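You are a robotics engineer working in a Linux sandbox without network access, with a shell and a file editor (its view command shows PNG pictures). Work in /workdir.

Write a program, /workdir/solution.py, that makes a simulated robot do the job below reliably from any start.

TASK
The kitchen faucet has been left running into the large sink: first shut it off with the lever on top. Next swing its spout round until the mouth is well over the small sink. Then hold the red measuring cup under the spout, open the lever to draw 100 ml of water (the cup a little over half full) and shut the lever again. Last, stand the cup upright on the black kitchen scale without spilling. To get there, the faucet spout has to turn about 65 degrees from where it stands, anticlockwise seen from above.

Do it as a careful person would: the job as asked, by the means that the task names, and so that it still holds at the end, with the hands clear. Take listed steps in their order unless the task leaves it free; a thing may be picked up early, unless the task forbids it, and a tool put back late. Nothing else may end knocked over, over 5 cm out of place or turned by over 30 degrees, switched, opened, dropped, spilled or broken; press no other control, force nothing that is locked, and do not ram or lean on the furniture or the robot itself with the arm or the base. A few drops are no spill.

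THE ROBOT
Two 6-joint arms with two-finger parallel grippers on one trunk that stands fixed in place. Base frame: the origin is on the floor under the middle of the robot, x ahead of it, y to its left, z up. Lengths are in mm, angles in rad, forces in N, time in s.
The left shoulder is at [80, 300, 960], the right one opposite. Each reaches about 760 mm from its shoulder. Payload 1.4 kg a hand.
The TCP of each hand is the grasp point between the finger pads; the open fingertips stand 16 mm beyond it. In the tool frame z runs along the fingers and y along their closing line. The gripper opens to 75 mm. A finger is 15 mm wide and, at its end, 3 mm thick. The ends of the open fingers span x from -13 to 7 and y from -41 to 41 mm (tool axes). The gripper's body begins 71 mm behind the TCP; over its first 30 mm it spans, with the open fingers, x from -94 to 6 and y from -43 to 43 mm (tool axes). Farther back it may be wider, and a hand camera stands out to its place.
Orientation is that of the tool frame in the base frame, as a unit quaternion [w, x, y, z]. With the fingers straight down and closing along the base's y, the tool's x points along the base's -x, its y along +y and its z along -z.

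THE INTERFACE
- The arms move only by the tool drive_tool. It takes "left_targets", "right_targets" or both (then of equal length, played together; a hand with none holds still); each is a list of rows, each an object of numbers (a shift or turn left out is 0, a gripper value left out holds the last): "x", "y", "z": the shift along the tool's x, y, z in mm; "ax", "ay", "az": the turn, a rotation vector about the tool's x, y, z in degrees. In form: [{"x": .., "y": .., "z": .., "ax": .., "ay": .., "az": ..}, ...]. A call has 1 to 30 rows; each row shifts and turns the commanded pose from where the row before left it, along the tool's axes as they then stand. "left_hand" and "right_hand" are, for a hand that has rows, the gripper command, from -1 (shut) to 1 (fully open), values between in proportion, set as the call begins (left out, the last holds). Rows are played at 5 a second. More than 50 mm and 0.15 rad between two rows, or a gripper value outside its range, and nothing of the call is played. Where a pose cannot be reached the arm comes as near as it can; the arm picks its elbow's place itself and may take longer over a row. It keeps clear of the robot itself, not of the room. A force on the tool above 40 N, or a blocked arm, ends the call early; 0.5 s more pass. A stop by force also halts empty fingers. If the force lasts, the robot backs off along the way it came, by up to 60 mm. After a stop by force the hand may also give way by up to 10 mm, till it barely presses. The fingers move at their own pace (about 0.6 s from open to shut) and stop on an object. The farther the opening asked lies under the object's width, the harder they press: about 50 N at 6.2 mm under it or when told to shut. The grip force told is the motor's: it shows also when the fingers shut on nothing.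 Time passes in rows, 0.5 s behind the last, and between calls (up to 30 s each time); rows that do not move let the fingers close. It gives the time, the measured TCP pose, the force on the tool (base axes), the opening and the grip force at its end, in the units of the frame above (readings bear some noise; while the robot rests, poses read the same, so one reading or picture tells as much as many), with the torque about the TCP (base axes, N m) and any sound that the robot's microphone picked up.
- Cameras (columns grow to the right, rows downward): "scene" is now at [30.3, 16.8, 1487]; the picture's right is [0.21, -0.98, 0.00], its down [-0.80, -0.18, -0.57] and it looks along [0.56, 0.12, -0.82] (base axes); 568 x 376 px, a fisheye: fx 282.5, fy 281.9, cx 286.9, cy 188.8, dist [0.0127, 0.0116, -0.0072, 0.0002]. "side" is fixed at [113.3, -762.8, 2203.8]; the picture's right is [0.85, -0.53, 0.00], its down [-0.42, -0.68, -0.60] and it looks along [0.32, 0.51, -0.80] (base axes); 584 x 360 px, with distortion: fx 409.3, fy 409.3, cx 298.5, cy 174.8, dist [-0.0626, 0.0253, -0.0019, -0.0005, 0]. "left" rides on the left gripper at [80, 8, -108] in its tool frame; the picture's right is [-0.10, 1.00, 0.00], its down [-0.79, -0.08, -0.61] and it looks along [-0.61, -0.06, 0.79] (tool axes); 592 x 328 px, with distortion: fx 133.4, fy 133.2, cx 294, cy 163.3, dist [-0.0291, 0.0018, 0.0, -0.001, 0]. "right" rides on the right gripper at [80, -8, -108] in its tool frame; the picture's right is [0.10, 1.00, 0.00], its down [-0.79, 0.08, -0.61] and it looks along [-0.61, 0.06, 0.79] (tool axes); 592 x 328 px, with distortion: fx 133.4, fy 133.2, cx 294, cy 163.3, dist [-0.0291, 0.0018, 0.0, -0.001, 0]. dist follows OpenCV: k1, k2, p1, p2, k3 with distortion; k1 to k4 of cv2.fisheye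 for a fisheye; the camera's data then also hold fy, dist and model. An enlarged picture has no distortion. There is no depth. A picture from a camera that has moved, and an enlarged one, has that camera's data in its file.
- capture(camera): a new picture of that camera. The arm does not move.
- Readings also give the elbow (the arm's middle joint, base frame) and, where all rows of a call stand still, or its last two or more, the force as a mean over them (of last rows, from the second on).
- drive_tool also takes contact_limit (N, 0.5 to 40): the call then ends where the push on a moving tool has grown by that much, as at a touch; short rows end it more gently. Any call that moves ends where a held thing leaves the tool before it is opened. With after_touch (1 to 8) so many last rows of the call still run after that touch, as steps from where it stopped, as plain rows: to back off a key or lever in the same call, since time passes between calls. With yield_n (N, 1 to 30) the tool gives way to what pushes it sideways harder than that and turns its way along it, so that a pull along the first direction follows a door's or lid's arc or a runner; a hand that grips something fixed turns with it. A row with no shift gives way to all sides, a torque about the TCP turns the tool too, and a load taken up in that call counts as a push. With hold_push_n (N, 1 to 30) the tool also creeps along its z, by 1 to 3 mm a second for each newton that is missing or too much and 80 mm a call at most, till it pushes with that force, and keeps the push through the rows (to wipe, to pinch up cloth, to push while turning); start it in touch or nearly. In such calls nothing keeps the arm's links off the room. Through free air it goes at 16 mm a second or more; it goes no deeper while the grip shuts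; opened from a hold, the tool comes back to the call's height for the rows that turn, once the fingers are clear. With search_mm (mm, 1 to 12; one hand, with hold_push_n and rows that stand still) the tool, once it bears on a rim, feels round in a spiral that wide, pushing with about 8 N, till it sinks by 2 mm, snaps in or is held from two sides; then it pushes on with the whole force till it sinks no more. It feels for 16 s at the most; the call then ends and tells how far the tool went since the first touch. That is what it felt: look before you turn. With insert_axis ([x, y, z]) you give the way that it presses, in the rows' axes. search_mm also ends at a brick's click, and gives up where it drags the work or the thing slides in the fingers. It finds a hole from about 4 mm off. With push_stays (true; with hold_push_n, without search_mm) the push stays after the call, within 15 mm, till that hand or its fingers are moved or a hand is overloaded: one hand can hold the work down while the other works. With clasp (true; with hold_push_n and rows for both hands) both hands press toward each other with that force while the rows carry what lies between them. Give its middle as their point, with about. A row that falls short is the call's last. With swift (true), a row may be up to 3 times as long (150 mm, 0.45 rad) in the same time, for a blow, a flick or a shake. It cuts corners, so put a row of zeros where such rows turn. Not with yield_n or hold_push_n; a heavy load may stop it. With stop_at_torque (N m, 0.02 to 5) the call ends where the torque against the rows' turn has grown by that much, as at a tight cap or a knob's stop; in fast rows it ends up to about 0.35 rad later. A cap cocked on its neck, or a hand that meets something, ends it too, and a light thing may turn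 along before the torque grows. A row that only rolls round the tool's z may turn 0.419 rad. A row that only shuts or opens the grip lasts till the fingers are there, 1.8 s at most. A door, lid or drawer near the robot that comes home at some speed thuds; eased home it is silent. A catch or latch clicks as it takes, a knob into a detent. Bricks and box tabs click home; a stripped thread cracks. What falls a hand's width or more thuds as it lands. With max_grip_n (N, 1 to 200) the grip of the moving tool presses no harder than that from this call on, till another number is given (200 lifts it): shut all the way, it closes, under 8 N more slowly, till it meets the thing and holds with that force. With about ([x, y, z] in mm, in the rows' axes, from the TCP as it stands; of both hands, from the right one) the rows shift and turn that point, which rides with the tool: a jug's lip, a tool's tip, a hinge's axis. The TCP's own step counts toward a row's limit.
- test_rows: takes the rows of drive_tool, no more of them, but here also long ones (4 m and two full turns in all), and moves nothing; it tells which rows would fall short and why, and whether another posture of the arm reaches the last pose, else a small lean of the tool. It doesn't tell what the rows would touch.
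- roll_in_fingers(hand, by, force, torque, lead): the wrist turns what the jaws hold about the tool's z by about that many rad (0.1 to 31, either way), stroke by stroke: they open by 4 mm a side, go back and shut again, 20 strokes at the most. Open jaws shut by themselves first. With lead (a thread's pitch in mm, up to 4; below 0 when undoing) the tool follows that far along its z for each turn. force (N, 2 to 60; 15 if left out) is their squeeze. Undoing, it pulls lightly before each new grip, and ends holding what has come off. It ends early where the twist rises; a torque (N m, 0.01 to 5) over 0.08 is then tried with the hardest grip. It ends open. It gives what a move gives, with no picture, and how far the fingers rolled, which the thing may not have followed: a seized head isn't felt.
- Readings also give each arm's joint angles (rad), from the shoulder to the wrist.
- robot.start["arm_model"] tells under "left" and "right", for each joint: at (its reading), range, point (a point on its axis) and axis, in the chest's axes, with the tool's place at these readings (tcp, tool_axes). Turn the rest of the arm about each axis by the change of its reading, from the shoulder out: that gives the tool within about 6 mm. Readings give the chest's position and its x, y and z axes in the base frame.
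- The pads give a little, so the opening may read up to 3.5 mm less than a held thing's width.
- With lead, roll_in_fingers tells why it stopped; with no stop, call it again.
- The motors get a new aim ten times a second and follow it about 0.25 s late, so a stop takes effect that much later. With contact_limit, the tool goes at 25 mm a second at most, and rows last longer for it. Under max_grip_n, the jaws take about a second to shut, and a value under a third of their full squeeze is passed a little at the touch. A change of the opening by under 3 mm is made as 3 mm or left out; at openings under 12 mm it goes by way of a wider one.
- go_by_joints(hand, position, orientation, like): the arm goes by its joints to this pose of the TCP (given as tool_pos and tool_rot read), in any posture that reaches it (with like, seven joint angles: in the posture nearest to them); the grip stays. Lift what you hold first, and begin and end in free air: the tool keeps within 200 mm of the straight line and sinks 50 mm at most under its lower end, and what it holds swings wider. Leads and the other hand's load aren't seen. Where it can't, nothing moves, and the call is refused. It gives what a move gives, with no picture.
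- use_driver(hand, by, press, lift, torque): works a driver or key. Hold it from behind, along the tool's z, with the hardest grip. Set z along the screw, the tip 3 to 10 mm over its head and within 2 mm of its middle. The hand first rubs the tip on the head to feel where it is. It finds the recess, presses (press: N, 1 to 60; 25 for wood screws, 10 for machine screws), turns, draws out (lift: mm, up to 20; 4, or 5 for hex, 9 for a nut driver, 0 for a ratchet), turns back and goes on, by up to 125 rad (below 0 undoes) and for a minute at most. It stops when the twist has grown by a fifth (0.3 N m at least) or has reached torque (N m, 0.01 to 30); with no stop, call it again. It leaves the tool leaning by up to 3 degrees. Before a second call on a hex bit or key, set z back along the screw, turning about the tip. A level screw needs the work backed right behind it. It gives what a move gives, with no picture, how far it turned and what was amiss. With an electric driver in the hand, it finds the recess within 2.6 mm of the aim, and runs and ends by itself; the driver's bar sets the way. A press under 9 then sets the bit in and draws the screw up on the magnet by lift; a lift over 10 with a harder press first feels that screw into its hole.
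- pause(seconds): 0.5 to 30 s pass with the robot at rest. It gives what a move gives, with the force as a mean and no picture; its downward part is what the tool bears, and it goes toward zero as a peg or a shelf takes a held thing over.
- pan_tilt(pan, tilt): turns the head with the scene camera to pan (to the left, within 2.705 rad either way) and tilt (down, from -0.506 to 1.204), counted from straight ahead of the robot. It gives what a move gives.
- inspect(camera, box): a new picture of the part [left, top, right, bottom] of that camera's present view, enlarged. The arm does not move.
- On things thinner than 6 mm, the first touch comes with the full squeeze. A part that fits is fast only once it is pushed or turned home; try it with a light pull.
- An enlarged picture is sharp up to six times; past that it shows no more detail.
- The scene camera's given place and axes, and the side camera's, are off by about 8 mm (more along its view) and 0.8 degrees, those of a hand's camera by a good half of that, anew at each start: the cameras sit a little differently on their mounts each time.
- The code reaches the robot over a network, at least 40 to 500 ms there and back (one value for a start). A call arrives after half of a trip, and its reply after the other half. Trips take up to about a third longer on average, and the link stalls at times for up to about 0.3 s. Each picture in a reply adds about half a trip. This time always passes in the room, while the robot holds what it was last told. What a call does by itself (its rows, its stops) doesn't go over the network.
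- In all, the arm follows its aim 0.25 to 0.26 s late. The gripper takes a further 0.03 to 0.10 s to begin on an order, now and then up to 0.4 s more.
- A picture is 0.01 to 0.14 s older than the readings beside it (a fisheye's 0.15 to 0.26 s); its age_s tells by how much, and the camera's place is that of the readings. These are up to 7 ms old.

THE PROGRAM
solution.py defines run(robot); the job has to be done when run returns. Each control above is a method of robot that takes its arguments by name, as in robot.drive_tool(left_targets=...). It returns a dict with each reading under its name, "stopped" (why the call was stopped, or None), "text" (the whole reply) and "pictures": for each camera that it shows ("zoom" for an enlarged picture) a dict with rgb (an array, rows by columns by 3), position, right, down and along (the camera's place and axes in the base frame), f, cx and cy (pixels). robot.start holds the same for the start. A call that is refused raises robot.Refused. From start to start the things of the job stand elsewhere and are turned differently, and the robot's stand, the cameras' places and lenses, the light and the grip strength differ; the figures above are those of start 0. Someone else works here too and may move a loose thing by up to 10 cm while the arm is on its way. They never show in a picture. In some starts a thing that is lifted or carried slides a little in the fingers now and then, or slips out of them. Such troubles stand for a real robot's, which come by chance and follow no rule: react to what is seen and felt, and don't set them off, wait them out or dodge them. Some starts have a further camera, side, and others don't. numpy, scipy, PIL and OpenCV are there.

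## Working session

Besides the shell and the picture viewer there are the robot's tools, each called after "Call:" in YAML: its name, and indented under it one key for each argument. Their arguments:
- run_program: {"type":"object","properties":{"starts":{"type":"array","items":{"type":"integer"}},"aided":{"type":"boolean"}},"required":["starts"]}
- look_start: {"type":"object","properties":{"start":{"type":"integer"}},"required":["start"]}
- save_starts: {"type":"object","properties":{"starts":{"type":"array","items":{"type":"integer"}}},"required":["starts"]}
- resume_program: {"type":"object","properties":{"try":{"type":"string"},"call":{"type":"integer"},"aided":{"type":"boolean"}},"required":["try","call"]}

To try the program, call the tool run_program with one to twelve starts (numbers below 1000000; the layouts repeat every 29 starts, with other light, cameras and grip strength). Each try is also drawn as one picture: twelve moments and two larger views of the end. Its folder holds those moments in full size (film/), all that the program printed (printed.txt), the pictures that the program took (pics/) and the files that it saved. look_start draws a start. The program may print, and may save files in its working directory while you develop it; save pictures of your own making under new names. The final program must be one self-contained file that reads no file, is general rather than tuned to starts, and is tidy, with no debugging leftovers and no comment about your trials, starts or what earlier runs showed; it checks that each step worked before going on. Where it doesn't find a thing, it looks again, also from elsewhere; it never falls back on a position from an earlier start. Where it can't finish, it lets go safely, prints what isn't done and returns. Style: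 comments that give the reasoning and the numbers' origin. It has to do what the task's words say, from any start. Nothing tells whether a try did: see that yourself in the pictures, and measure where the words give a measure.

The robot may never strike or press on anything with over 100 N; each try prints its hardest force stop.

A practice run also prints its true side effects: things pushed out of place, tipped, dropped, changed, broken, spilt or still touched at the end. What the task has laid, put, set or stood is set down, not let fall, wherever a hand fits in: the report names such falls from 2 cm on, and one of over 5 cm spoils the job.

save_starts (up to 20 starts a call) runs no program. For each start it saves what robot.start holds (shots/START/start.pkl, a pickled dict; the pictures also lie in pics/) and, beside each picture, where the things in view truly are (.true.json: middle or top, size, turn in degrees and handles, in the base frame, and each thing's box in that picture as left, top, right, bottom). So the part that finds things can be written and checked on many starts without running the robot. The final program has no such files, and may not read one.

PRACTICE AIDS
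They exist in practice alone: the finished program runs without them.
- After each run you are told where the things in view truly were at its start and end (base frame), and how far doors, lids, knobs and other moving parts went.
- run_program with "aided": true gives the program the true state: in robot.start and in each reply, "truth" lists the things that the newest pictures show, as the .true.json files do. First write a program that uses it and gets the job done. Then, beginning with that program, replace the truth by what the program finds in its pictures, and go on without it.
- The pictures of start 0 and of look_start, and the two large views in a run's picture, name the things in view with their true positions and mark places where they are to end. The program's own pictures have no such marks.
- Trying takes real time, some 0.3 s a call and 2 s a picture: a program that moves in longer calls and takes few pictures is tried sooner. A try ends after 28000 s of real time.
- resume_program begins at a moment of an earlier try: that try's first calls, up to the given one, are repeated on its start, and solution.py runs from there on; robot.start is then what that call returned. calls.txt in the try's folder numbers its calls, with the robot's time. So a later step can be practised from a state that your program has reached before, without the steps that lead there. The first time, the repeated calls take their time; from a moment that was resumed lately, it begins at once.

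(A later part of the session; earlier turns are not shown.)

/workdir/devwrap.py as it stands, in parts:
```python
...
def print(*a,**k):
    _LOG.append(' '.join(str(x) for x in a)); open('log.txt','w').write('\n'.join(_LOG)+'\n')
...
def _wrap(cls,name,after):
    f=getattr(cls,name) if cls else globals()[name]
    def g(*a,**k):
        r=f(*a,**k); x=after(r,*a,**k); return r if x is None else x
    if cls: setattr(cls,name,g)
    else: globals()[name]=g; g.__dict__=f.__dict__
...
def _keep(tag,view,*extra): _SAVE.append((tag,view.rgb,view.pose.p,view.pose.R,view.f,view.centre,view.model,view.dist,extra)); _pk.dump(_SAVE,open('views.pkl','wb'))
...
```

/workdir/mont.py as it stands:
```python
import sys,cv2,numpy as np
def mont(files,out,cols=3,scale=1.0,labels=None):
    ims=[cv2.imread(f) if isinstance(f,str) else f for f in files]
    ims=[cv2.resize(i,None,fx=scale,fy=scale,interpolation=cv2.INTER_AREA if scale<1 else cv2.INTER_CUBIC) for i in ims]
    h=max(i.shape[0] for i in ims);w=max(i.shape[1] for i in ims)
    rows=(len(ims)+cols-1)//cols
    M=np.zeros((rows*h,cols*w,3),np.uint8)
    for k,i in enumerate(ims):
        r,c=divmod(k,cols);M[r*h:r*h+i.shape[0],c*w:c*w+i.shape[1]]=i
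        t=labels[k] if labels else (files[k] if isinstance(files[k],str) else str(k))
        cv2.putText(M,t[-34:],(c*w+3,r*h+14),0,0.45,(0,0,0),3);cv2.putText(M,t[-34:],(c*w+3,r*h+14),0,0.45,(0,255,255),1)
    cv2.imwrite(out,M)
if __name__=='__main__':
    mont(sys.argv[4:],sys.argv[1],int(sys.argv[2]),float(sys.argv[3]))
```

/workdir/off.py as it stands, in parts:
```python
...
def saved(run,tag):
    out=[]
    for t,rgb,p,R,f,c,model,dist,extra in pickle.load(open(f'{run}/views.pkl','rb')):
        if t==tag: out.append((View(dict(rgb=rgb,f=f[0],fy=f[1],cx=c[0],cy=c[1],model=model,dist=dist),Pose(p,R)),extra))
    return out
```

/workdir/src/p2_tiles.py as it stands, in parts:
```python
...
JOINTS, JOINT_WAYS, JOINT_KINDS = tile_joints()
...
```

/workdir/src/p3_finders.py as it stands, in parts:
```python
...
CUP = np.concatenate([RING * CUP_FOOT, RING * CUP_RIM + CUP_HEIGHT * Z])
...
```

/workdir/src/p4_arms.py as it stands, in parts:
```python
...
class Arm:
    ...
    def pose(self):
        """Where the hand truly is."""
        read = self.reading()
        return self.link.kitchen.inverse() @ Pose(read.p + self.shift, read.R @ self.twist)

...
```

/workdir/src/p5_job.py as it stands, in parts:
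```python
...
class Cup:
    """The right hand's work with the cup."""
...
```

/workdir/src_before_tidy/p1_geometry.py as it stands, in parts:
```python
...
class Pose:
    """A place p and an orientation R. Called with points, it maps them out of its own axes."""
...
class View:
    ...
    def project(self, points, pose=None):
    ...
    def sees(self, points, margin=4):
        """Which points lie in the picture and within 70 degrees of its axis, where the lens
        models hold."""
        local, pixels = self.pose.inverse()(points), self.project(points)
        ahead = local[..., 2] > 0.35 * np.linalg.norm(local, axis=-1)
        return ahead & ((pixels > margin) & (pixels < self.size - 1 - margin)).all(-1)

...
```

```bash
cd /workdir && cat src/p4_arms.py; cat devwrap.py; cat off.py; cat build.sh
```

```text
# ---------------------------------------------------------------------------- arms and head

LEVEL = np.array([[0, 0, 1.0], [0, 1, 0], [-1, 0, 0]])    # fingers along x, the camera below them


def hand(position, yaw, pitch):
    """A hand pose whose fingers close level and point along yaw, pitch degrees downward."""
    return Pose(position, turn(yaw * Z) @ turn(pitch * Y) @ LEVEL)


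# The arm as robot.start["arm_model"] gives it. The six angles used here are the shoulder's swing,
# the upper arm's rise, the elbow's bend from straight, and the wrist's pitch, yaw and roll.
UPPER_ARM, FOREARM, WRIST = 264, 252.2, 73.8
WRIST_TO_TCP = np.array([43.4, 0, 166.6])
LIMITS = np.array([[-120, -26, 6, -72, -86, -115], [120, 175, 159, 100, 86, 115]])
# Friction holds each joint back by about this much from its command (readings in free moves).
# The figures are kept low, because too much lead makes a joint hunt.
FRICTION = np.array([0.2, 0.42, 0.4, 0.3, 0.15, 0.25])

BACK_AND_UP = (60, 25), (110, 120)    # the usual way out: along the fingers first, then upward


class Bump(Trouble):
    """A move was stopped by a force."""


class Link:
    """The robot with its newest readings, and the kitchen frame's pose in its base frame."""

    def __init__(self, robot):
        self.robot, self.state, self.kitchen = robot, dict(robot.start), Pose()

    def call(self, control, **arguments):
        reply = getattr(self.robot, control)(**arguments)
        self.state.update(reply)
        return reply

    def capture(self, camera):
        return self.call("capture", camera=camera)["pictures"][camera]

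    def enlarge(self, camera, view, pixel, half):
        """A view of the part of the camera's present view round a pixel, kept inside it."""
        half = np.minimum(np.ceil(half), view.size // 2 - 1)
        middle = np.clip(np.rint(pixel), half, view.size - half)
        box = [int(k) for k in (*(middle - half), *(middle + half))]
        picture = self.call("inspect", camera=camera, box=box)["pictures"]["zoom"]
        return View(picture, view.pose)


class Head:
    def __init__(self, link):
        self.link, self.aim = link, None
        self.error = Pose()    # the camera's true pose in the axes of its reported one

    def face(self, pan, tilt):
        if self.aim is None or np.abs(self.aim - [pan, tilt]).max() > 0.25:
            self.aim = np.array([pan, np.clip(tilt, 0.3, 1.1)])
            self.link.call("pan_tilt", pan=float(self.aim[0]), tilt=float(self.aim[1]))
            self.link.call("pause", seconds=0.5)    # its pictures are up to 0.26 s old

    def look(self, point, radius):
        """A located, enlarged view of what lies within radius of a point."""
        way = self.link.kitchen(point) - [20, 0, 1490]    # from about where the camera sits
        self.face(np.arctan2(way[1], way[0]), np.arctan2(-way[2], np.hypot(*way[:2])))
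        picture = self.link.capture("scene")
        reported = self.link.kitchen.inverse() @ camera_pose(picture)
        wide = View(picture, reported @ self.error)
        close = self.link.enlarge("scene", wide, wide.project(point),
                                  np.full(2, radius * wide.scale(point)))
        if locate([wide, close], 8, 1):
            self.error = reported.inverse() @ wide.pose
        return close


class Arm:
    """One arm. Goals are true poses of the hand in the kitchen frame: the arm learns from its
    camera how far its readings are off, and leads each joint by its friction."""

    def __init__(self, link, side):
        self.link, self.side = link, side
        self.base = np.array([60, 300 if side == "left" else -300, 960])
        self.command = self.reading()
        self.mount = self.command.inverse() @ camera_pose(link.state["pictures"][side])
        self.shift, self.twist = np.zeros(3), np.eye(3)    # from the readings to the truth
        self.ways = np.zeros(6)     # which way each joint went last, from -1 to 1
        self.droop = np.zeros(6)    # the further lead that the load has been found to need
        self.blind = 0              # how many looks in a row have found no tiles
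        self.way_out = ()           # while the hand is among things: steps back and up, in mm

    def reading(self):
        w, x, y, z = self.link.state[self.side + "_tool_rot"]
        return Pose(self.link.state[self.side + "_tool_pos"],
                    Rotation.from_quat([x, y, z, w]).as_matrix())

    def opening(self):
        return self.link.state[self.side + "_grip_width"]

    def force(self):
        return np.array(self.link.state[self.side + "_force"])

    def pose(self):
        """Where the hand truly is."""
        read = self.reading()
        return self.link.kitchen.inverse() @ Pose(read.p + self.shift, read.R @ self.twist)

    def as_read(self, pose):
        """What the readings say when the hand truly is at this pose."""
        true = self.link.kitchen @ pose
        return Pose(true.p - self.shift, true.R @ self.twist.T)

    def joints(self, pose, least_bend=12):
        """The angles for a pose in the base frame. One that is too far off is drawn back, at its
        height, till the elbow keeps the least bend; that leaves it room for its lead."""
        wrist = pose(-WRIST_TO_TCP) - self.base
        swing = bearing(wrist)
        pitch, yaw, roll = Rotation.from_matrix(turn(-swing * Z) @ pose.R @ LEVEL.T).as_euler(
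            "YZX", degrees=True)
        out, up = [np.hypot(*wrist[:2]) - 20, wrist[2]] - WRIST * heading(-pitch)[:2]
        longest = np.linalg.norm(UPPER_ARM * X + FOREARM * heading(least_bend))
        out = min(out, np.sqrt(max(longest ** 2 - up ** 2, 0)))
        cosine = (out ** 2 + up ** 2 - UPPER_ARM ** 2 - FOREARM ** 2) / (2 * UPPER_ARM * FOREARM)
        bend = np.degrees(np.arccos(np.clip(cosine, -1, 1)))
        rise = bearing([out, up]) + bearing(UPPER_ARM * X + FOREARM * heading(bend))
        return np.array([swing, rise, bend, pitch + rise - bend, yaw, roll])

    def forward(self, angles):
        swing, rise, bend, nod, yaw, roll = angles
        pitch = nod - rise + bend
        out, up, _ = (20 * X + UPPER_ARM * heading(rise) + FOREARM * heading(rise - bend)
                      + WRIST * heading(-pitch))
        R = turn(swing * Z) @ turn(pitch * Y) @ turn(yaw * Z) @ turn(roll * X) @ LEVEL
        return Pose(self.base + out * heading(swing) + up * Z + R @ WRIST_TO_TCP, R)

    def room(self, *poses):
        """How many degrees the tightest joint has to spare at these poses."""
        angles = np.array([self.joints(self.as_read(pose), least_bend=0) for pose in poses])
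        return np.minimum(angles - LIMITS[0], LIMITS[1] - angles).min()

    def straight(self, point):
        """The yaw at which the arm points straight at a point, and reaches farthest."""
        return bearing(point - self.link.kitchen.inverse()(self.base))

    def waiting_pose(self, yaw=0, aside=0):
        """High up and to the side, where the arm hides little from the head."""
        side = np.sign(self.base[1])
        pose = hand([330, side * 470 + aside, 1180], side * 25 + yaw, 25)
        return self.link.kitchen.inverse() @ pose

    def play(self, commands, grip=None, **options):
        """Send commanded poses in the base frame, five a second."""
        poses = [self.command]
        for command in commands:
            mm, degrees = poses[-1].distance(command)
            count = int(max(mm / 49, degrees / 8.4)) + 1    # a row's limits: 50 mm, 0.15 rad
            poses += [poses[-1].towards(command, (k + 1) / count) for k in range(count)]
        if grip is not None:
            options[self.side + "_hand"] = grip
        for first in range(0, len(poses) - 1, 30):
            part = poses[first:first + 31]
            steps = [a.inverse() @ b for a, b in zip(part, part[1:])]
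            rows = [dict(zip(("x", "y", "z", "ax", "ay", "az"), map(float, (*s.p, *turn_of(s.R)))))
                    for s in steps]
            reply = self.link.call("drive_tool", **{self.side + "_targets": rows}, **options)
            self.command = part[-1]
            if reply["stopped"] or any("out of reach" in key for key in reply):
                self.command = self.reading()
                if reply["stopped"]:
                    raise Bump(f"the {self.side} arm was stopped: {reply['stopped']}")
                return

    def led(self, angles):
        """The command that brings the joints to these angles."""
        return self.forward(np.clip(angles + self.droop + self.ways * FRICTION, *LIMITS))

    def follow(self, path, grip=None, touching=False):
        """Go along joint angles. Unless the hand touches something, what is missing at the end is
        the soft joints' sag, and is added to later commands."""
        commands, before = [], self.joints(self.reading())
        for angles in path:
            step = angles - before
            self.ways += np.minimum(np.abs(step) / 0.25, 1) * (np.sign(step) - self.ways)
            commands.append(self.led(angles))
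            before = angles
        self.play(commands + commands[-1:], grip)    # a still row lets the soft arm come to rest
        if not touching:
            missing = np.clip(before, *LIMITS) - self.joints(self.reading())
            self.droop = capped(self.droop + 0.7 * capped(missing, 1.5), 4)

    def move(self, *goals, pace=40, by_joints=False, **options):
        """Go through the goals, straight or with by_joints straight in the joint angles, easing in
        and out, at up to pace mm a row. A joint's degree counts 5 mm: near full stretch the elbow
        would otherwise race, and its friction would read as a force on the tool."""
        poses = [self.reading()] + [self.as_read(goal) for goal in goals]
        way = [self.joints(poses[0])]
        for a, b in zip(poses, poses[1:]):
            way += [(1 - share) * self.joints(a) + share * self.joints(b) if by_joints
                    else self.joints(a.towards(b, share)) for share in np.r_[1:11] / 10]
        steps = np.linalg.norm(np.diff([self.forward(angles).p for angles in way], axis=0), axis=1)
        steps = np.maximum(steps, 5 * np.abs(np.diff(way, axis=0)).max(1)) + 1e-6
        speeds = np.ones(int(steps.sum() / pace) + 2)
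        speeds[[0, -1]] = 0.4
        marks, stops = np.r_[0, np.cumsum(steps)], np.cumsum(speeds) / speeds.sum() * steps.sum()
        self.follow(np.transpose([np.interp(stops, marks, joint) for joint in np.transpose(way)]),
                    **options)

    def settle(self, goal, within=1.5):
        """Nudge the hand till its readings put it at the goal."""
        for _ in range(3):
            if self.pose().distance(goal)[0] < within:
                return
            self.follow([self.joints(self.as_read(goal))])

    def retreat(self):
        """Draw the hand back from among things."""
        if self.way_out:
            now = self.pose()
            ahead = heading(bearing(now.R[:, 2]))
            self.move(*[now.moved(up * Z - back * ahead) for back, up in self.way_out], pace=25)
            self.way_out = ()

    def grip(self, value, **options):
        self.play([self.command] * 4, value, **options)

    def view(self, point, half):
        """The hand camera's view, enlarged round a point; point and pose are in tool axes."""
        wide = View(self.link.capture(self.side), self.mount)
        return self.link.enlarge(self.side, wide, wide.project(point), half)

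    def sight(self, point=None, radius=0):
        """Learn where the hand truly is. Gives the whole view and one enlarged, round a point or
        else of the upper middle, where the tiles are."""
        # The first look has the readings' whole error to find; from one posture to the next it then
        # changes by some 5 mm and 2 degrees. A failed look is repeated, allowing for more.
        for doubt in ((5, 2) if self.shift.any() else (12, 2.8), (12, 2.8)):
            wide = View(self.link.capture(self.side), self.pose() @ self.mount)
            pixel, half = wide.size * [0.5, 0.25], wide.size / 4
            if point is not None:
                pixel, half = wide.project(point), radius * wide.scale(point) * np.array([1.8, 1])
            views = [wide, self.link.enlarge(self.side, wide, pixel, half)]
            if locate(views, *doubt):
                self.blind = 0
                break
        else:
            self.blind += 1
        if self.blind > 2:    # the readings' error changes slowly, so a look or two can be missed
            raise Trouble(f"the {self.side} camera finds no tiles to tell where the hand is")
        read, true = self.reading(), self.link.kitchen @ wide.pose @ self.mount.inverse()
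        self.shift, self.twist = true.p - read.p, read.R.T @ true.R
        return views

    def place(self, goal, within=2.5, pace=25):
        """Move to a goal and correct by sight till the hand is there. Gives the last views."""
        self.move(goal, pace=pace)
        for _ in range(3):
            self.settle(goal, 0.6 * within)
            views = self.sight()
            if not self.blind and self.pose().distance(goal)[0] < within:
                break
        return views

    def calibrate(self):
        """Correct the camera's place on the hand, which is given some 5 mm off, by where the open
        fingertips show. Tells whether they were found."""
        close = self.view(FINGERTIPS.mean(0), [72, 40])
        tips = find_fingertips(close)
        if tips is None:
            return False

        def misses(shift):
            off = (close.project(FINGERTIPS, self.mount.moved(shift)) - tips).ravel()
            return np.r_[off / close.scale(FINGERTIPS[0]) / 0.3, shift / 4]

        fit = least_squares(misses, np.zeros(3))
        if fit.cost > 15:
            return False
        self.mount = self.mount.moved(fit.x)
        return True




# ======================= development logging (not part of the final program) =======================
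np.set_printoptions(precision=1,suppress=True,linewidth=220)
import pickle as _pk
_T={}; _L=[None]; _N=[0]; _SAVE=[]
import builtins as _b
_LOG=[]
def print(*a,**k):
    _LOG.append(' '.join(str(x) for x in a)); open('log.txt','w').write('\n'.join(_LOG)+'\n')
def _t(): return '%5.1f'%_L[0].state['clock']
def _ypr(R):
    y,p,r=Rotation.from_matrix(R@LEVEL.T).as_euler('ZYX',degrees=True); return np.array([y,p,r])
def _wrap(cls,name,after):
    f=getattr(cls,name) if cls else globals()[name]
    def g(*a,**k):
        r=f(*a,**k); x=after(r,*a,**k); return r if x is None else x
    if cls: setattr(cls,name,g)
    else: globals()[name]=g; g.__dict__=f.__dict__
def _note(r,link,control=None,**k):
    _L[0]=link; _N[0]+=1
    for t in r.get('truth',[]) or []:
        if not(t['name']=='measuring cup' and t.get('yaw')==0): _T[t['name']]=t
    if r.get('stopped') or any('out of reach' in x for x in r): print(_t(),'!!',r.get('stopped'),[x for x in r if 'out of' in x])
    if 'sound' in r: print(_t(),'sound',r['sound'])
_wrap(Link,'call',_note)
def _P(): return np.array(_T['faucet spout']['pivot']) if 'faucet spout' in _T else np.zeros(3)
def _tr(n,k='now'): return _T[n].get(k) if n in _T else None
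def _cupt(): return (np.array(_T['measuring cup']['centre'])-_P(),_T['measuring cup'].get('tilt')) if 'measuring cup' in _T else None
def _sight(r,arm,*a):
    p=arm.pose()
    if VERB>2 or arm.blind: print(_t(),' sight',arm.side,p.p,_ypr(p.R),'shift',arm.shift,'blind',arm.blind,'F',arm.link.state[arm.side+'_force'])
_wrap(Arm,'sight',_sight)
def _mv(r,arm,*g,**k):
    if VERB>2: print(_t(),' move',arm.side,g[-1].p,'err',arm.pose().p-g[-1].p,'lag',np.round(arm.joints(arm.command)-arm.joints(arm.reading()),2).tolist(),'room %.0f'%arm.room(g[-1]),arm.link.state[arm.side+'_force'])
_wrap(Arm,'move',_mv)
_wrap(Arm,'settle',lambda r,arm,g,*a:print(_t(),' settle',arm.side,g.p,'err',arm.pose().p-g.p) if VERB>2 else None)
_wrap(Arm,'calibrate',lambda r,arm:print(_t(),'calib',arm.side,r,arm.mount.p))
_wrap(Arm,'grip',lambda r,arm,v,**k:print(_t(),' grip',arm.side,v,arm.opening()) if VERB else None)
def _keep(tag,view,*extra): _SAVE.append((tag,view.rgb,view.pose.p,view.pose.R,view.f,view.centre,view.model,view.dist,extra)); _pk.dump(_SAVE,open('views.pkl','wb'))
def _lever(r,view):
    print(_t(),'lever seen',r,'true',_tr('faucet lever')); _keep('lever',view,_tr('faucet lever'))
    if r is None and AIDS: return _tr('faucet lever')
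_wrap(None,'find_lever',_lever)
def _level(r,view,cup):
    print(_t(),'level',r,'cup',cup.p,'axis',cup.R[:,2]*57.3,'true',_cupt()); _keep('level',view,cup.p,cup.R)
_wrap(None,'find_level',_level)
_wrap(None,'find_spout',lambda r,v:print(_t(),'spout seen',r,'true',_tr('faucet spout')))
_wrap(None,'find_cup',lambda r,v,z=0:None if z and not r else print(_t(),'cup seen',r and r.p,'true',_cupt()) if VERB else None)
_wrap(None,'track_cup',lambda r,v,e:print(_t(),'cup tracked',r and r.p,'true',_cupt()) if VERB else None)
def _sc(r,v,last=None):
    if VERB: print(_t(),'scale seen',r and (r.p,round(bearing(r.R[:,0]))),'true',_tr('kitchen scale','centre') and _tr('kitchen scale','centre')-_P())
_wrap(None,'find_scale',_sc)
def _chk(r,job):
    c=job.arm.pose()@job.held; n=hand([0,0,0],0,26).R
    if VERB: print(_t(),' held foot',n@job.held.p,'axis',(n@job.held.R[:,2]*57.3)[:2],'w',job.arm.opening(),'centre',c(39*Z),'true',_cupt())
_wrap(Cup,'check',_chk)
_wrap(Cup,'choose_yaw',lambda r,c,foot:print(_t(),'yaw %.0f'%r,'straight %.0f'%bearing(c.arm.link.kitchen(foot)-c.arm.base),'clutter',len(c.clutter),c.clutter.mean(0) if len(c.clutter) else '') if VERB else None)
_wrap(Cup,'put_back',lambda r,c:print('put back'))
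_wrap(Cup,'set_down',lambda r,c,*a:print(_t(),'set down'))
_wrap(Cup,'pour_off',lambda r,c,*a:print('poured off'))
_wrap(Faucet,'draw',lambda r,t,n:print(_t(),'drew',n,'rows at',t.open_aim))
_ang=Faucet.angle
#_wrap(Faucet,'angle',lambda r,tap:print(_t(),' LH %.1f'%r) if VERB>1 else None)
_wrap(Faucet,'drive',lambda r,tap,*a:print(_t(),' drive to %.1f'%tap.aim,'true',_tr('faucet lever'),'F',tap.arm.force()[0],'LH %.1f'%_ang(tap),'bend %.0f'%tap.arm.joints(tap.arm.reading())[2]) if VERB>1 else None)
#_wrap(Faucet,'let_go',lambda r,tap:print(_t(),'leads %.1f %.1f'%(tap.lead[1],tap.lead[-1])) if tap.lead[-1] else None)
_run=run
def run(robot):
    try: _run(robot)
    except Exception:
        import traceback; print(traceback.format_exc()); _b.print(traceback.format_exc()[-200:])
    print('calls',_N[0],_t())
    _b.print('; '.join(x for x in _LOG if not x[:5].strip().replace('.','').isdigit() and 'Traceback' not in x)[-400:])
    try:
        if _C[0].scale is not None: _C[0].head.look(_C[0].scale(np.array([-30,0,30])),130)
    except Exception: pass
_C=[None]
_wrap(Cup,'__init__',lambda r,c,*a:_C.__setitem__(0,c))
# offline helpers
import sys,glob,json,cv2,numpy as np,time,os
from mont import mont
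exec(''.join(open(f).read() for f in sorted(glob.glob('/workdir/src/p*.py'))))
np.set_printoptions(precision=1,suppress=True,linewidth=200)
def load(f):
    f=f.replace('.png',''); d=json.load(open(f+'.json'))
    d={k:(np.array(v,float) if isinstance(v,list) else v) for k,v in d.items()}
    d['rgb']=cv2.imread(f+'.png')[:,:,::-1].copy(); return d
def truth(s):
    T={}
    for f in glob.glob(f'/workdir/shots/{s%29}/pics/*.true.json'):
        for t in json.load(open(f))['things']:
            if t['name']=='measuring cup' and t['yaw']==0: T['green']=t; continue
            T[t['name']]=t
    return T
def Kof(s): return Pose(truth(s)['faucet spout']['pivot'])
def view(f,s):
    p=load(f); return View(p,Kof(s).inverse()@camera_pose(p))
def draw(v,pts,col=(0,255,0),im=None,r=1):
    im=v.rgb[:,:,::-1].copy() if im is None else im
    for u in v.project(pts)[v.sees(pts,0)]: cv2.circle(im,(int(u[0]*16),int(u[1]*16)),int(r*16),col,-1,cv2.LINE_AA,4)
    return im
def last(): return sorted(glob.glob('/workdir/runs/*'))[-1]
import pickle
def saved(run,tag):
    out=[]
    for t,rgb,p,R,f,c,model,dist,extra in pickle.load(open(f'{run}/views.pkl','rb')):
        if t==tag: out.append((View(dict(rgb=rgb,f=f[0],fy=f[1],cx=c[0],cy=c[1],model=model,dist=dist),Pose(p,R)),extra))
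    return out
#!/bin/bash
# ./build.sh            -> plain solution.py ;  ./build.sh VERB AIDS [extra.py] -> with dev logging
cd /workdir; cat src/p*.py > solution.py
if [ -n "$1" ]; then cat devwrap.py >> solution.py; echo "VERB=$1; AIDS=${2:-0}" >> solution.py; [ -n "$3" ] && cat $3 >> solution.py; fi
python3 -c "import solution"
```

```bash
cd /workdir && cat src/p1_geometry.py src/p2_tiles.py; cat runs/034_start202/pics/081_right.json; echo; cat runs/034_start202/pics/082_zoom.json
```

```text
"""Shut the faucet off, swing its spout over the small sink, draw 100 ml into the red cup and
stand the cup on the scale.

The left hand works the lever and the spout, the right hand carries the cup. The arms' readings
are up to 15 mm and 6 degrees off, so every camera is located against the joints of the tiles and
all work is done in a kitchen frame: its origin lies on the counter under the spout's pivot, x
points to the wall, y to the left and z up. Lengths are in mm and angles in degrees.
"""
import cv2
import numpy as np
from scipy.optimize import least_squares
from scipy.spatial.transform import Rotation


class Trouble(Exception):
    """A step has failed and cannot be put right."""


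# ---------------------------------------------------------------------------------- geometry

X, Y, Z = np.eye(3)


def turn(vector):
    """The rotation matrix of a rotation vector in degrees."""
    return Rotation.from_rotvec(vector, degrees=True).as_matrix()


def turn_of(matrix):
    """The rotation vector, in degrees, of a rotation matrix."""
    return Rotation.from_matrix(matrix).as_rotvec(degrees=True)


def heading(yaw):
    """The level unit vector(s) at this angle from x."""
    a = np.radians(yaw)
    return np.stack([np.cos(a), np.sin(a), 0 * a], -1)


def bearing(vector):
    return np.degrees(np.arctan2(vector[1], vector[0]))


def capped(values, limit):
    """The values, all scaled down alike so that none passes the limit."""
    return values * limit / max(limit, np.abs(values).max())


def grid(*axes):
    """All combinations of the given values, one in each row."""
    return np.stack(np.meshgrid(*axes, indexing="ij"), -1).reshape(-1, len(axes)).astype(float)


class Pose:
    """A place p and an orientation R. Called with points, it maps them out of its own axes."""

    def __init__(self, p=(0, 0, 0), R=np.eye(3)):
        self.p, self.R = np.array(p, float), R

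    def __call__(self, points):
        return np.asarray(points, float) @ self.R.T + self.p

    def __matmul__(self, other):
        return Pose(self(other.p), self.R @ other.R)

    def inverse(self):
        return Pose(-self.R.T @ self.p, self.R.T)

    def moved(self, shift, rotation=(0, 0, 0)):
        """Shifted, and turned about its own origin, both in the outer frame's axes."""
        return Pose(self.p + shift, turn(rotation) @ self.R)

    def towards(self, other, share):
        return self.moved(share * (other.p - self.p), share * turn_of(other.R @ self.R.T))

    def distance(self, other):
        """How far away the other pose is, in mm and in degrees."""
        return np.linalg.norm(other.p - self.p), np.linalg.norm(turn_of(self.R.T @ other.R))


# ----------------------------------------------------------------------------------- pictures

def camera_pose(picture):
    """Where the robot takes a picture's camera to be, in the base frame."""
    axes = np.stack([picture[k] for k in ("right", "down", "along")], 1)
    return Pose(picture["position"], Rotation.from_matrix(axes).as_matrix())


class View:
    """A picture with its lens and with the camera's pose."""

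    def __init__(self, picture, pose):
        self.rgb, self.pose = np.asarray(picture["rgb"]), pose
        self.size = np.array(self.rgb.shape[1::-1])
        self.f = np.array([picture["f"], picture.get("fy", picture["f"])])
        self.centre = np.array([picture["cx"], picture["cy"]])
        self.model, self.dist = picture.get("model"), picture.get("dist")
        self.grey = cv2.cvtColor(self.rgb, cv2.COLOR_RGB2GRAY).astype(np.float32)
        # Differences of the logarithm are contrasts, whatever the light; the 12 damps dark grain.
        self.log = np.log(self.grey + 12)

    def project(self, points, pose=None):
        local = (pose or self.pose).inverse()(points)
        xy, depth = local[..., :2], local[..., 2:]
        if self.model == "fisheye":
            r = np.linalg.norm(xy, axis=-1, keepdims=True) + 1e-9
            angle = np.arctan2(r, depth)
            xy = xy / r * angle * np.polyval([*self.dist[::-1], 1], angle ** 2)
        else:
            xy = xy / np.maximum(depth, 1e-3)
            if self.model:
                k1, k2, p1, p2, k3 = self.dist
                r2 = (xy ** 2).sum(-1, keepdims=True)
                skew = np.array([p2, p1])
                xy = xy * (np.polyval([k3, k2, k1, 1], r2) + 2 * (xy @ skew)[..., None]) + r2 * skew
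        return self.centre + self.f * xy

    def sees(self, points, margin=4):
        """Which points lie in the picture and within 70 degrees of its axis, where the lens
        models hold."""
        local, pixels = self.pose.inverse()(points), self.project(points)
        ahead = local[..., 2] > 0.35 * np.linalg.norm(local, axis=-1)
        return ahead & ((pixels > margin) & (pixels < self.size - 1 - margin)).all(-1)

    def scale(self, points):
        """Pixels per mm at these points."""
        return self.f[0] / np.linalg.norm(points - self.pose.p, axis=-1)

    def values(self, image, points):
        """What an image of this view's size holds where the points show; 0 for unseen ones."""
        return sample(image, self.project(points)) * self.sees(points, 0)


def sample(image, pixels):
    """The image's values at pixel positions of any array shape, interpolated."""
    size = np.array(image.shape[::-1])
    flat = np.clip(pixels, 0, size - 1).reshape(-1, 2)
    # cv2.remap takes maps under 32767 on a side, so the list is folded into lines of 1024.
    folded = np.resize(flat, (len(flat) // 1024 + 1, 1024, 2)).astype(np.float32)
    values = cv2.remap(image.astype(np.float32), folded, None, cv2.INTER_LINEAR)
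    return values.ravel()[:len(flat)].reshape(pixels.shape[:-1])


def disc(radius):
    return cv2.getStructuringElement(cv2.MORPH_ELLIPSE, (2 * int(radius) + 1,) * 2)


# ------------------------------------------------------------------- locating on the tiles

# The built-in kitchen, surveyed from pictures of it, in the kitchen frame.
COUNTER_HEIGHT = 910
TILE = 107.85
WALL_X = 124
SINK_END = -400    # from this y on to the right the counter is tiled
SMALL_BASIN = np.array([-228, -202, 0])
DRAIN = np.array([-225, -195, -175])
FAUCET_AXIS = grid([0], [0], np.r_[20:160:10])


def tile_joints():
    """Points on the joints between the tiles, with the joints' directions and kinds: upright and
    level ones on the wall, and those that run towards and along it on the counter."""
    wall_y, counter_y = 27 + TILE * np.arange(-10, 6), -501 + TILE * np.arange(-4, 7)
    parts = [(grid([WALL_X], wall_y, np.r_[20:100:12, 125:205:12]), Z),
             (grid([WALL_X], np.add.outer(wall_y, np.r_[18:91:18]).ravel(), [108.5]), Y),
             (np.concatenate([grid(np.r_[-390:115:18], counter_y[counter_y < -450], [0]),
                              grid([85, 100, 112], counter_y[counter_y > -450], [0])]), X),
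             (grid(22 - TILE * np.arange(4), np.r_[-900:SINK_END:18], [0]), Y)]
    kinds = np.repeat(np.arange(4), [len(points) for points, _ in parts])
    ways = np.array([way for _, way in parts])
    return np.concatenate([points for points, _ in parts]), ways[kinds], kinds


JOINTS, JOINT_WAYS, JOINT_KINDS = tile_joints()


class Crossings:
    """Short cuts through a view across the places where it should show the joints."""

    def __init__(self, view, reach):
        # Seen at under 8 degrees, the counter's joints crowd too closely to be told apart.
        steep = view.pose.p[2] > 0.14 * np.linalg.norm(JOINTS - view.pose.p, axis=1)
        seen = view.sees(JOINTS) & (steep | (JOINTS[:, 2] > 0))
        self.view, self.points, self.kinds = view, JOINTS[seen], JOINT_KINDS[seen]
        self.pixels = view.project(self.points)
        along = view.project(self.points + JOINT_WAYS[seen]) - self.pixels
        along /= np.linalg.norm(along, axis=1, keepdims=True)
        self.across = along[:, ::-1] * [1, -1]
        self.reach = max(3, int(np.radians(reach) * view.f[0]))
        self.steps = np.arange(-self.reach, self.reach + 0.1, 0.5)
        # A joint is a line about 3 mm wide that is darker than the tiles on both its sides.
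        width = np.maximum(1.6, 3 * view.f[0] / view.pose.inverse()(self.points)[:, 2])[:, None]

        def cut(offset):
            line = self.pixels[:, None] + (self.steps + offset)[..., None] * self.across[:, None]
            return np.mean([sample(view.log, line + k * along[:, None]) for k in range(-2, 3)], 0)

        middle = (cut(-0.3 * width) + 2 * cut(0 * width) + cut(0.3 * width)) / 4
        sides = np.array([cut(-width), cut(width)])
        self.line, self.valley = sides.min(0) - middle, sides.mean(0) - middle

    def misses(self, pose):
        """How far across each joint it would show from the pixels, were the camera at pose."""
        return ((self.view.project(self.points, pose) - self.pixels) * self.across).sum(1)

    def best_change(self, steps, slack):
        """The change of the camera's pose that puts most joints within slack degrees of lines. It
        is made of up to ten of each step; a step is a shift and a turn, six numbers."""
        slopes = np.array([self.misses(self.view.pose.moved(s[:3], s[3:])) for s in steps])
        blur = 2 * int(2 * np.radians(slack) * self.view.f[0]) + 1
        # The cap keeps a few strong edges from outvoting the many faint joints.
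        lines = cv2.dilate(np.clip(self.line, 0, 0.12), np.ones((1, blur), np.uint8))
        counts = grid(*[np.r_[-10:11]] * len(steps))
        places = np.rint(2 * (counts @ slopes + self.reach)).astype(int).clip(0, 4 * self.reach)
        scores = lines[np.arange(len(lines)), places].sum(1) - 1e-4 * np.abs(counts).sum(1)
        return counts[scores.argmax()] @ steps

    def snap(self):
        """Move each cut's pixel onto the line that it crosses; found tells which cross one."""
        rows, at = np.arange(len(self.line)), self.line.argmax(1).clip(2, len(self.steps) - 3)
        at += np.argmax([self.valley[rows, at + k] for k in (-1, 0, 1)], 0) - 1
        a, b, c = (self.valley[rows, at + k] for k in (-1, 0, 1))
        offset = self.steps[at] + 0.5 * np.clip((a - c) / (2 * (a - 2 * b + c) - 1e-9), -1, 1)
        self.found = (self.line.max(1) > 0.035) & (np.abs(offset) < self.reach - 1)
        self.pixels = self.pixels + offset[:, None] * self.across
        return self


def cuts_at(views, start, change, reach):
    for view in views:
        view.pose = start.moved(change[:3], change[3:])
    return [Crossings(view, reach) for view in views]


def fit_joints(views, start, change, doubt):
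    """Improve a change of the views' pose till it fits the joints. Gives it with a score, which is
    0 for a fit that cannot be trusted."""
    for reach in (2.6, 1.7, 0.9, 0.6):
        cuts = [cut.snap() for cut in cuts_at(views, start, change, reach)]
        soft = max(0.5, cuts[0].reach / 5)

        def misses(c):
            pose = start.moved(c[:3], c[3:])
            off = np.concatenate([cut.misses(pose) * cut.found for cut in cuts]) / soft
            # Far-off lines are false ones and count little; the last terms pull to the old pose.
            return np.r_[soft * np.sign(off) * np.sqrt(np.log1p(off ** 2)), c / doubt]

        fit = least_squares(misses, change, x_scale=doubt, ftol=1e-4)
        change = fit.x
        if reach == 1.7:
            # Upright joints fit at any height, so the level ones get a search of their own.
            lift = np.diag(doubt)[2:3] / 4
            change = change + cuts_at(views[:1], start, change, 10)[0].best_change(lift, 0.4)
    kinds, found = (np.concatenate([getattr(cut, k) for cut in cuts]) for k in ("kinds", "found"))
    hit = found & (np.abs(fit.fun[:-6]) < 0.52)    # within 0.7 pixels
    hits, seen = np.bincount(kinds, hit, 4), np.bincount(kinds, minlength=4)
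    # A right fit hits some 9 in 10 of the lines found, and a third or more of the wall's joints.
    trusted = (hit.sum() >= 50 and hit.sum() > 0.75 * found.sum()
               and (hits > 0.2 * seen - 3)[:2].all() and (np.abs(change) < 3.5 * doubt).all())
    return change, trusted * (hits / np.sqrt(seen + 10)).sum() / np.sqrt(seen + 1).sum()


def locate(views, mm, degrees):
    """Correct the pose of views taken from one place, usually off by so many mm and degrees, so
    that the joints fit. Tells whether they do; if not, the pose is left as it was."""
    start, doubt = views[0].pose, np.repeat([mm, degrees], 3).astype(float)
    if views[0].sees(JOINTS).sum() < 40:
        return False
    # At a grazing angle the joints crowd and can mislead the search, so no turn is tried too.
    turned = Crossings(views[0], 4 * degrees).best_change(np.diag(doubt)[3:] / 4, 0.15 * degrees)
    fits = [fit_joints(views, start, first, doubt) for first in (turned, np.zeros(6))]
    change, score = max(fits, key=lambda fit: fit[1])
    for view in views:
        view.pose = start.moved(change[:3], change[3:]) if score else start
    return bool(score)


def find_kitchen(picture):
    """The kitchen frame's pose in the base frame, from a scene picture, or None."""
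    camera = camera_pose(picture)
    view = View(picture, camera)

    def spots(image, fine, coarse):
        return cv2.GaussianBlur(image, (0, 0), fine) - cv2.GaussianBlur(image, (0, 0), coarse)

    lines = spots(np.clip(cv2.morphologyEx(view.log, cv2.MORPH_BLACKHAT, disc(2)), 0, 0.12), 1.5, 5)
    # The tiles repeat; the glinting faucet and the dark drain tell one from the next.
    glints = cv2.morphologyEx(view.log, cv2.MORPH_GRADIENT, disc(3))
    pits = -spots(view.log, 5, 14)
    places = grid(np.r_[600:1001:10], np.r_[-300:601:10], [COUNTER_HEIGHT])
    for yaw in (0, -4, 4, -8, 8, -12, 12):
        facing = Pose(R=turn(yaw * Z))
        scores = view.values(lines, facing(JOINTS) + places[:, None]).mean(1)
        for _ in range(12):
            guess = facing.moved(places[scores.argmax()])
            scores[np.linalg.norm(places - guess.p, axis=1) < 50] = -1
            fit = View(picture, guess.inverse() @ camera)
            # Rightly placed, these contrasts are 0.6 and 0.45 or more; a tile off, one is near 0.
            if (locate([fit], 12, 1) and np.percentile(fit.values(glints, FAUCET_AXIS), 30) > 0.35
                    and fit.values(pits, DRAIN) > 0.25):
                found = camera @ fit.pose.inverse()
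                return Pose([*found.p[:2], COUNTER_HEIGHT], turn(bearing(found.R[:, 0]) * Z))
    return None


{"position": [151.1, -307.7, 1023.7], "right": [-0.0219, 0.9965, -0.0809], "down": [-0.2072, 0.0748, 0.9754], "along": [0.9781, 0.0381, 0.2048], "f": 133.4, "cx": 294.0, "cy": 163.3, "fy": 133.2, "dist": [-0.0291, 0.0018, 0.0, -0.001, 0], "model": "radial", "age_s": 0.032}
{"position": [151.1, -307.8, 1023.7], "right": [-0.0219, 0.9965, -0.0809], "down": [-0.2071, 0.0748, 0.9754], "along": [0.9781, 0.0381, 0.2047], "f": 245.7, "cx": 289.9, "cy": 326.7, "age_s": 0.035}
```

```bash
cd /workdir && cat > x6.py <<'E'
_wrap(None,'track_cup',lambda r,v,e:_keep('track',v,e.p,r and r.p))
_sr=Cup.search
def _s(c):
    _S[0]+=1
    if _S[0]>4: raise KeyboardInterrupt
    return _sr(c)
_S=[0]; Cup.search=_s
_r2=run
def run(robot):
    try: _r2(robot)
    except KeyboardInterrupt: pass
E
./build.sh 3 0 x6.py
```

```text
(no output)
```

Call:
run_program:
  starts: [202]
  aided: true

```text
start 202: the program ran to its end; ended at 107 s after 96 calls; force stops 0; side effects: none; picture: runs/035_start202/film.png
truly, at the start (base frame, mm): faucet lever middle [789.0, 250.0, 1071.0], turned to 20.0 degrees (shut 0.0, open 32.0); faucet spout middle [693.0, 291.0, 1029.0], turned to -22.0 degrees (shut -22.0, open 62.0); measuring cup middle [404.0, -305.0, 949.0], turned -143.0 degrees; kitchen scale pan top [568.0, -501.0, 928.0], turned -90.0 degrees; kitchen scale tare button middle [464.0, -556.0, 929.0], slid to -0.0 (shut 0.0, open 2.0); kitchen scale middle [550.0, -501.0, 919.0], turned -90.0 degrees; lime peel middle [435.0, -817.0, 923.0], turned 15.0 degrees; dessert plate middle [435.0, -850.0, 920.0], turned 0.0 degrees; orange peel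 middle [409.0, -865.0, 923.0], turned 14.0 degrees
truly, at the end (base frame, mm): faucet lever middle [782.0, 250.0, 1064.0], turned to 0.0 degrees (shut 0.0, open 32.0); faucet spout middle [714.0, 176.0, 1029.0], turned to 42.1 degrees (shut -22.0, open 62.0); measuring cup middle [404.0, -305.0, 949.0], turned -143.0 degrees; kitchen scale pan top [568.0, -501.0, 928.0], turned -90.0 degrees; sponge middle [785.0, 610.0, 925.0]; kitchen scale tare button middle [464.0, -556.0, 929.0], slid to -0.0 (shut 0.0, open 2.0)
truly, parts that move: faucet lever turns from 0 (shut) to 32 (open) degrees: 20 at the start, -0 to 20 on the way, 0 at the end; faucet spout turns from -22 (shut) to 62 (open) degrees: -22 at the start, -22 to 42.1 on the way, 42.1 at the end; kitchen scale tare button slides from 0 (shut) to 2 (open) mm: -0 at the start, -0 to -0 on the way, -0 at the end; blind vane seventeen turns from 0 (shut) to 70 (open) degrees: 0 at the start, 0 to 0 on the way, 0 at the end; blind vane eighteen turns from 0 (shut) to 70 (open) degrees: 0 at the start, 0 to 0 on the way, 0 at the end; blind vane sixteen turns from 0 (shut) to 70 (open) degrees: 0 at the start, 0 to 0 on the way, 0 at the end
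```

```bash
cd /workdir && tail -40 runs/035_start202/log.txt | cut -c1-220
```

```text
 62.9  sight left [-165.7 -100.   148.3] [-9.1 25.3  0.4] shift [-7.  -4.8  8.6] blind 0 F [-6.1, 3.1, -1.9]
 65.5  move left [-191.2  -58.8  235. ] err [ 1.7 -0.1 -5. ] lag [0.28, 0.5, 0.24, -0.68, -0.56, 0.31] room 70 [4.8, -2.0, 2.7]
 67.9  move left [-220.  115.  285.] err [-1.5  0.4  3.1] lag [0.16, -0.94, -0.72, 0.1, -0.49, 0.31] room 37 [-0.5, -0.3, -0.2]
 67.9 spout seen 43.0 true 42.1
 70.0  move right [-456.8 -716.8  270. ] err [-0.   0.6  0.3] lag [0.15, 0.51, 0.51, -0.52, -0.08, 0.38] room 45 [0.9, -1.0, 0.1]
 72.8 scale seen (array([-247., -750.,    0.]), 0) true [-245. -751.    9.]
 72.8 cup seen [-401.5 -546.9   18. ] true (array([-391., -555.,   39.]), 0)
 72.8 cup seen [-390.5 -554.2    0. ] true (array([-391., -555.,   39.]), 0)
 72.8 yaw -1 straight -1 clutter 78 [  -3.6 -638.5    0. ]
 76.3  move right [-505.5 -552.8  136. ] err [-0.4  1.   1.1] lag [0.28, 0.03, 0.33, -0.32, -0.48, 0.22] room 26 [1.6, -0.3, 0.2]
 76.3  sight right [-518.2 -551.8  108.9] [-1.5 29.4 -0.4] shift [-12.3   0.2 -28.2] blind 0 F [1.6, -0.3, 0.2]
 76.3 cup tracked [-397.2 -553.4  -55.7] true (array([-391., -555.,   39.]), 0)
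 79.5  move right [-578.2 -550.3  218.9] err [0.6 0.6 1.3] lag [0.76, 0.43, -0.12, 0.24, -1.15, 0.53] room 25 [0.5, -0.5, -1.1]
 82.1  move right [-456.8 -716.8  270. ] err [-0.2  0.9 -1.9] lag [-0.22, -0.43, -0.2, -0.8, -0.22, 0.39] room 46 [-1.7, 0.8, -3.2]
 82.1 scale seen (array([-247., -750.,    0.]), 0) true [-245. -751.    9.]
 82.1 cup seen [-401.8 -546.6   18. ] true (array([-391., -555.,   39.]), 0)
 82.1 cup seen [-390.8 -554.4    0. ] true (array([-391., -555.,   39.]), 0)
 82.1 yaw -1 straight -1 clutter 83 [  -6.5 -638.4    0. ]
 85.4  move right [-505.8 -552.9  136. ] err [0.  0.5 2.5] lag [-0.06, 0.36, 0.94, -0.72, 0.01, 0.06] room 28 [0.9, -0.2, 2.4]
 85.4  sight right [-505.7 -551.5  126.7] [-0.8 24.8  0.1] shift [-12.1   1.2 -40. ] blind 0 F [0.9, -0.2, 2.4]
 85.4 cup tracked [-400.1 -553.3  -62.5] true (array([-391., -555.,   39.]), 0)
 88.6  move right [-565.7 -550.7  236.7] err [ 0.2 -1.5  0.8] lag [0.31, 0.39, 0.12, -0.01, 0.01, -0.35] room 27 [0.5, 0.7, -2.5]
 91.0  move right [-456.8 -716.8  270. ] err [ 0.6 -0.1 -3. ] lag [0.28, -0.26, -0.14, -0.74, -0.67, 0.22] room 42 [0.3, 0.1, -0.4]
 91.0 scale seen (array([-247., -750.,    0.]), 0) true [-245. -751.    9.]
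 91.0 cup seen [-401.8 -546.6   18. ] true (array([-391., -555.,   39.]), 0)
 91.0 cup seen [-390.8 -554.4    0. ] true (array([-391., -555.,   39.]), 0)
 91.0 yaw -1 straight -1 clutter 85 [  -6.9 -638.4    0. ]
 94.3  move right [-505.8 -553.   136. ] err [-2.3  1.4  1.3] lag [0.45, -0.11, 0.79, -1.14, -0.71, 0.2] room 30 [1.1, -1.8, 3.2]
 94.3  sight right [-502.7 -551.8  142.8] [-0.8 30.1 -0.3] shift [ -6.7   0.9 -34.5] blind 0 F [1.1, -1.8, 3.2]
 94.3 cup tracked [-411.7 -553.4  -64.2] true (array([-391., -555.,   39.]), 0)
 97.4  move right [-562.7 -551.   252.8] err [ 0.7 -2.1  1.4] lag [1.62, -0.18, -0.29, 0.23, -1.37, 0.21] room 24 [0.2, -0.5, -1.0]
 99.8  move right [-456.8 -716.8  270. ] err [ 2.   1.  -4.6] lag [0.31, -0.66, -0.5, -0.77, -0.33, 0.36] room 50 [-3.0, 0.7, -5.2]
 99.8 scale seen (array([-247., -750.,    0.]), 0) true [-245. -751.    9.]
 99.8 cup seen [-401.8 -546.8   18. ] true (array([-391., -555.,   39.]), 0)
 99.8 cup seen [-390.8 -554.4    0. ] true (array([-391., -555.,   39.]), 0)
 99.8 yaw -1 straight -1 clutter 83 [  -6.7 -638.9    0. ]
103.1  move right [-505.8 -553.   136. ] err [0.7 2.4 0.8] lag [0.41, 0.01, 0.24, -0.3, -0.67, 0.24] room 24 [0.7, -0.8, 3.2]
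103.1  sight right [-511.1 -550.1  126.2] [-0.1 20.7  0.3] shift [-12.7   1.4 -45.1] blind 0 F [0.7, -0.8, 3.2]
103.1 cup tracked [-399.8 -552.4  -66.9] true (array([-391., -555.,   39.]), 0)
106.9  move right [-571.1 -550.   236.2] err [ 0.8 -1.9  2.7] lag [0.24, 0.52, 0.15, 0.12, 0.22, -0.32] room 29 [1.6, 1.0, -0.6]
```

```bash
cd /workdir && cat > t202.py <<'E'
from off import *
R='runs/035_start202'
fs=sorted(glob.glob(R+'/pics/*right.png')); print(fs)
sv=saved(R,'track')
ims=[]
for v,e in sv[:2]:
    print(v.pose.p, v.pose.R[:,2])
    big=cv2.resize(v.rgb[:,:,::-1],None,fx=3,fy=3,interpolation=cv2.INTER_CUBIC)
    for u in v.project(JOINTS)[v.sees(JOINTS)]: cv2.circle(big,(int((u[0]+.5)*3),int((u[1]+.5)*3)),2,(0,255,0),-1)
    c=Pose([-391,-555,0])(CUP)
    for u in v.project(c): cv2.circle(big,(int((u[0]+.5)*3),int((u[1]+.5)*3)),1,(255,0,0),-1)
    ims.append(big[:500,300:1600])
cv2.imwrite('v/a.png',np.vstack(ims))
E
python3 t202.py
```

```text
['runs/035_start202/pics/000_right.png', 'runs/035_start202/pics/009_right.png', 'runs/035_start202/pics/082_right.png', 'runs/035_start202/pics/090_right.png', 'runs/035_start202/pics/098_right.png', 'runs/035_start202/pics/106_right.png', 'runs/035_start202/pics/108_right.png']
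[-656.8 -558.6   95.6] [1.  0.  0.1]
[-642.6 -559.3  102.3] [1.  0.  0.2]
```

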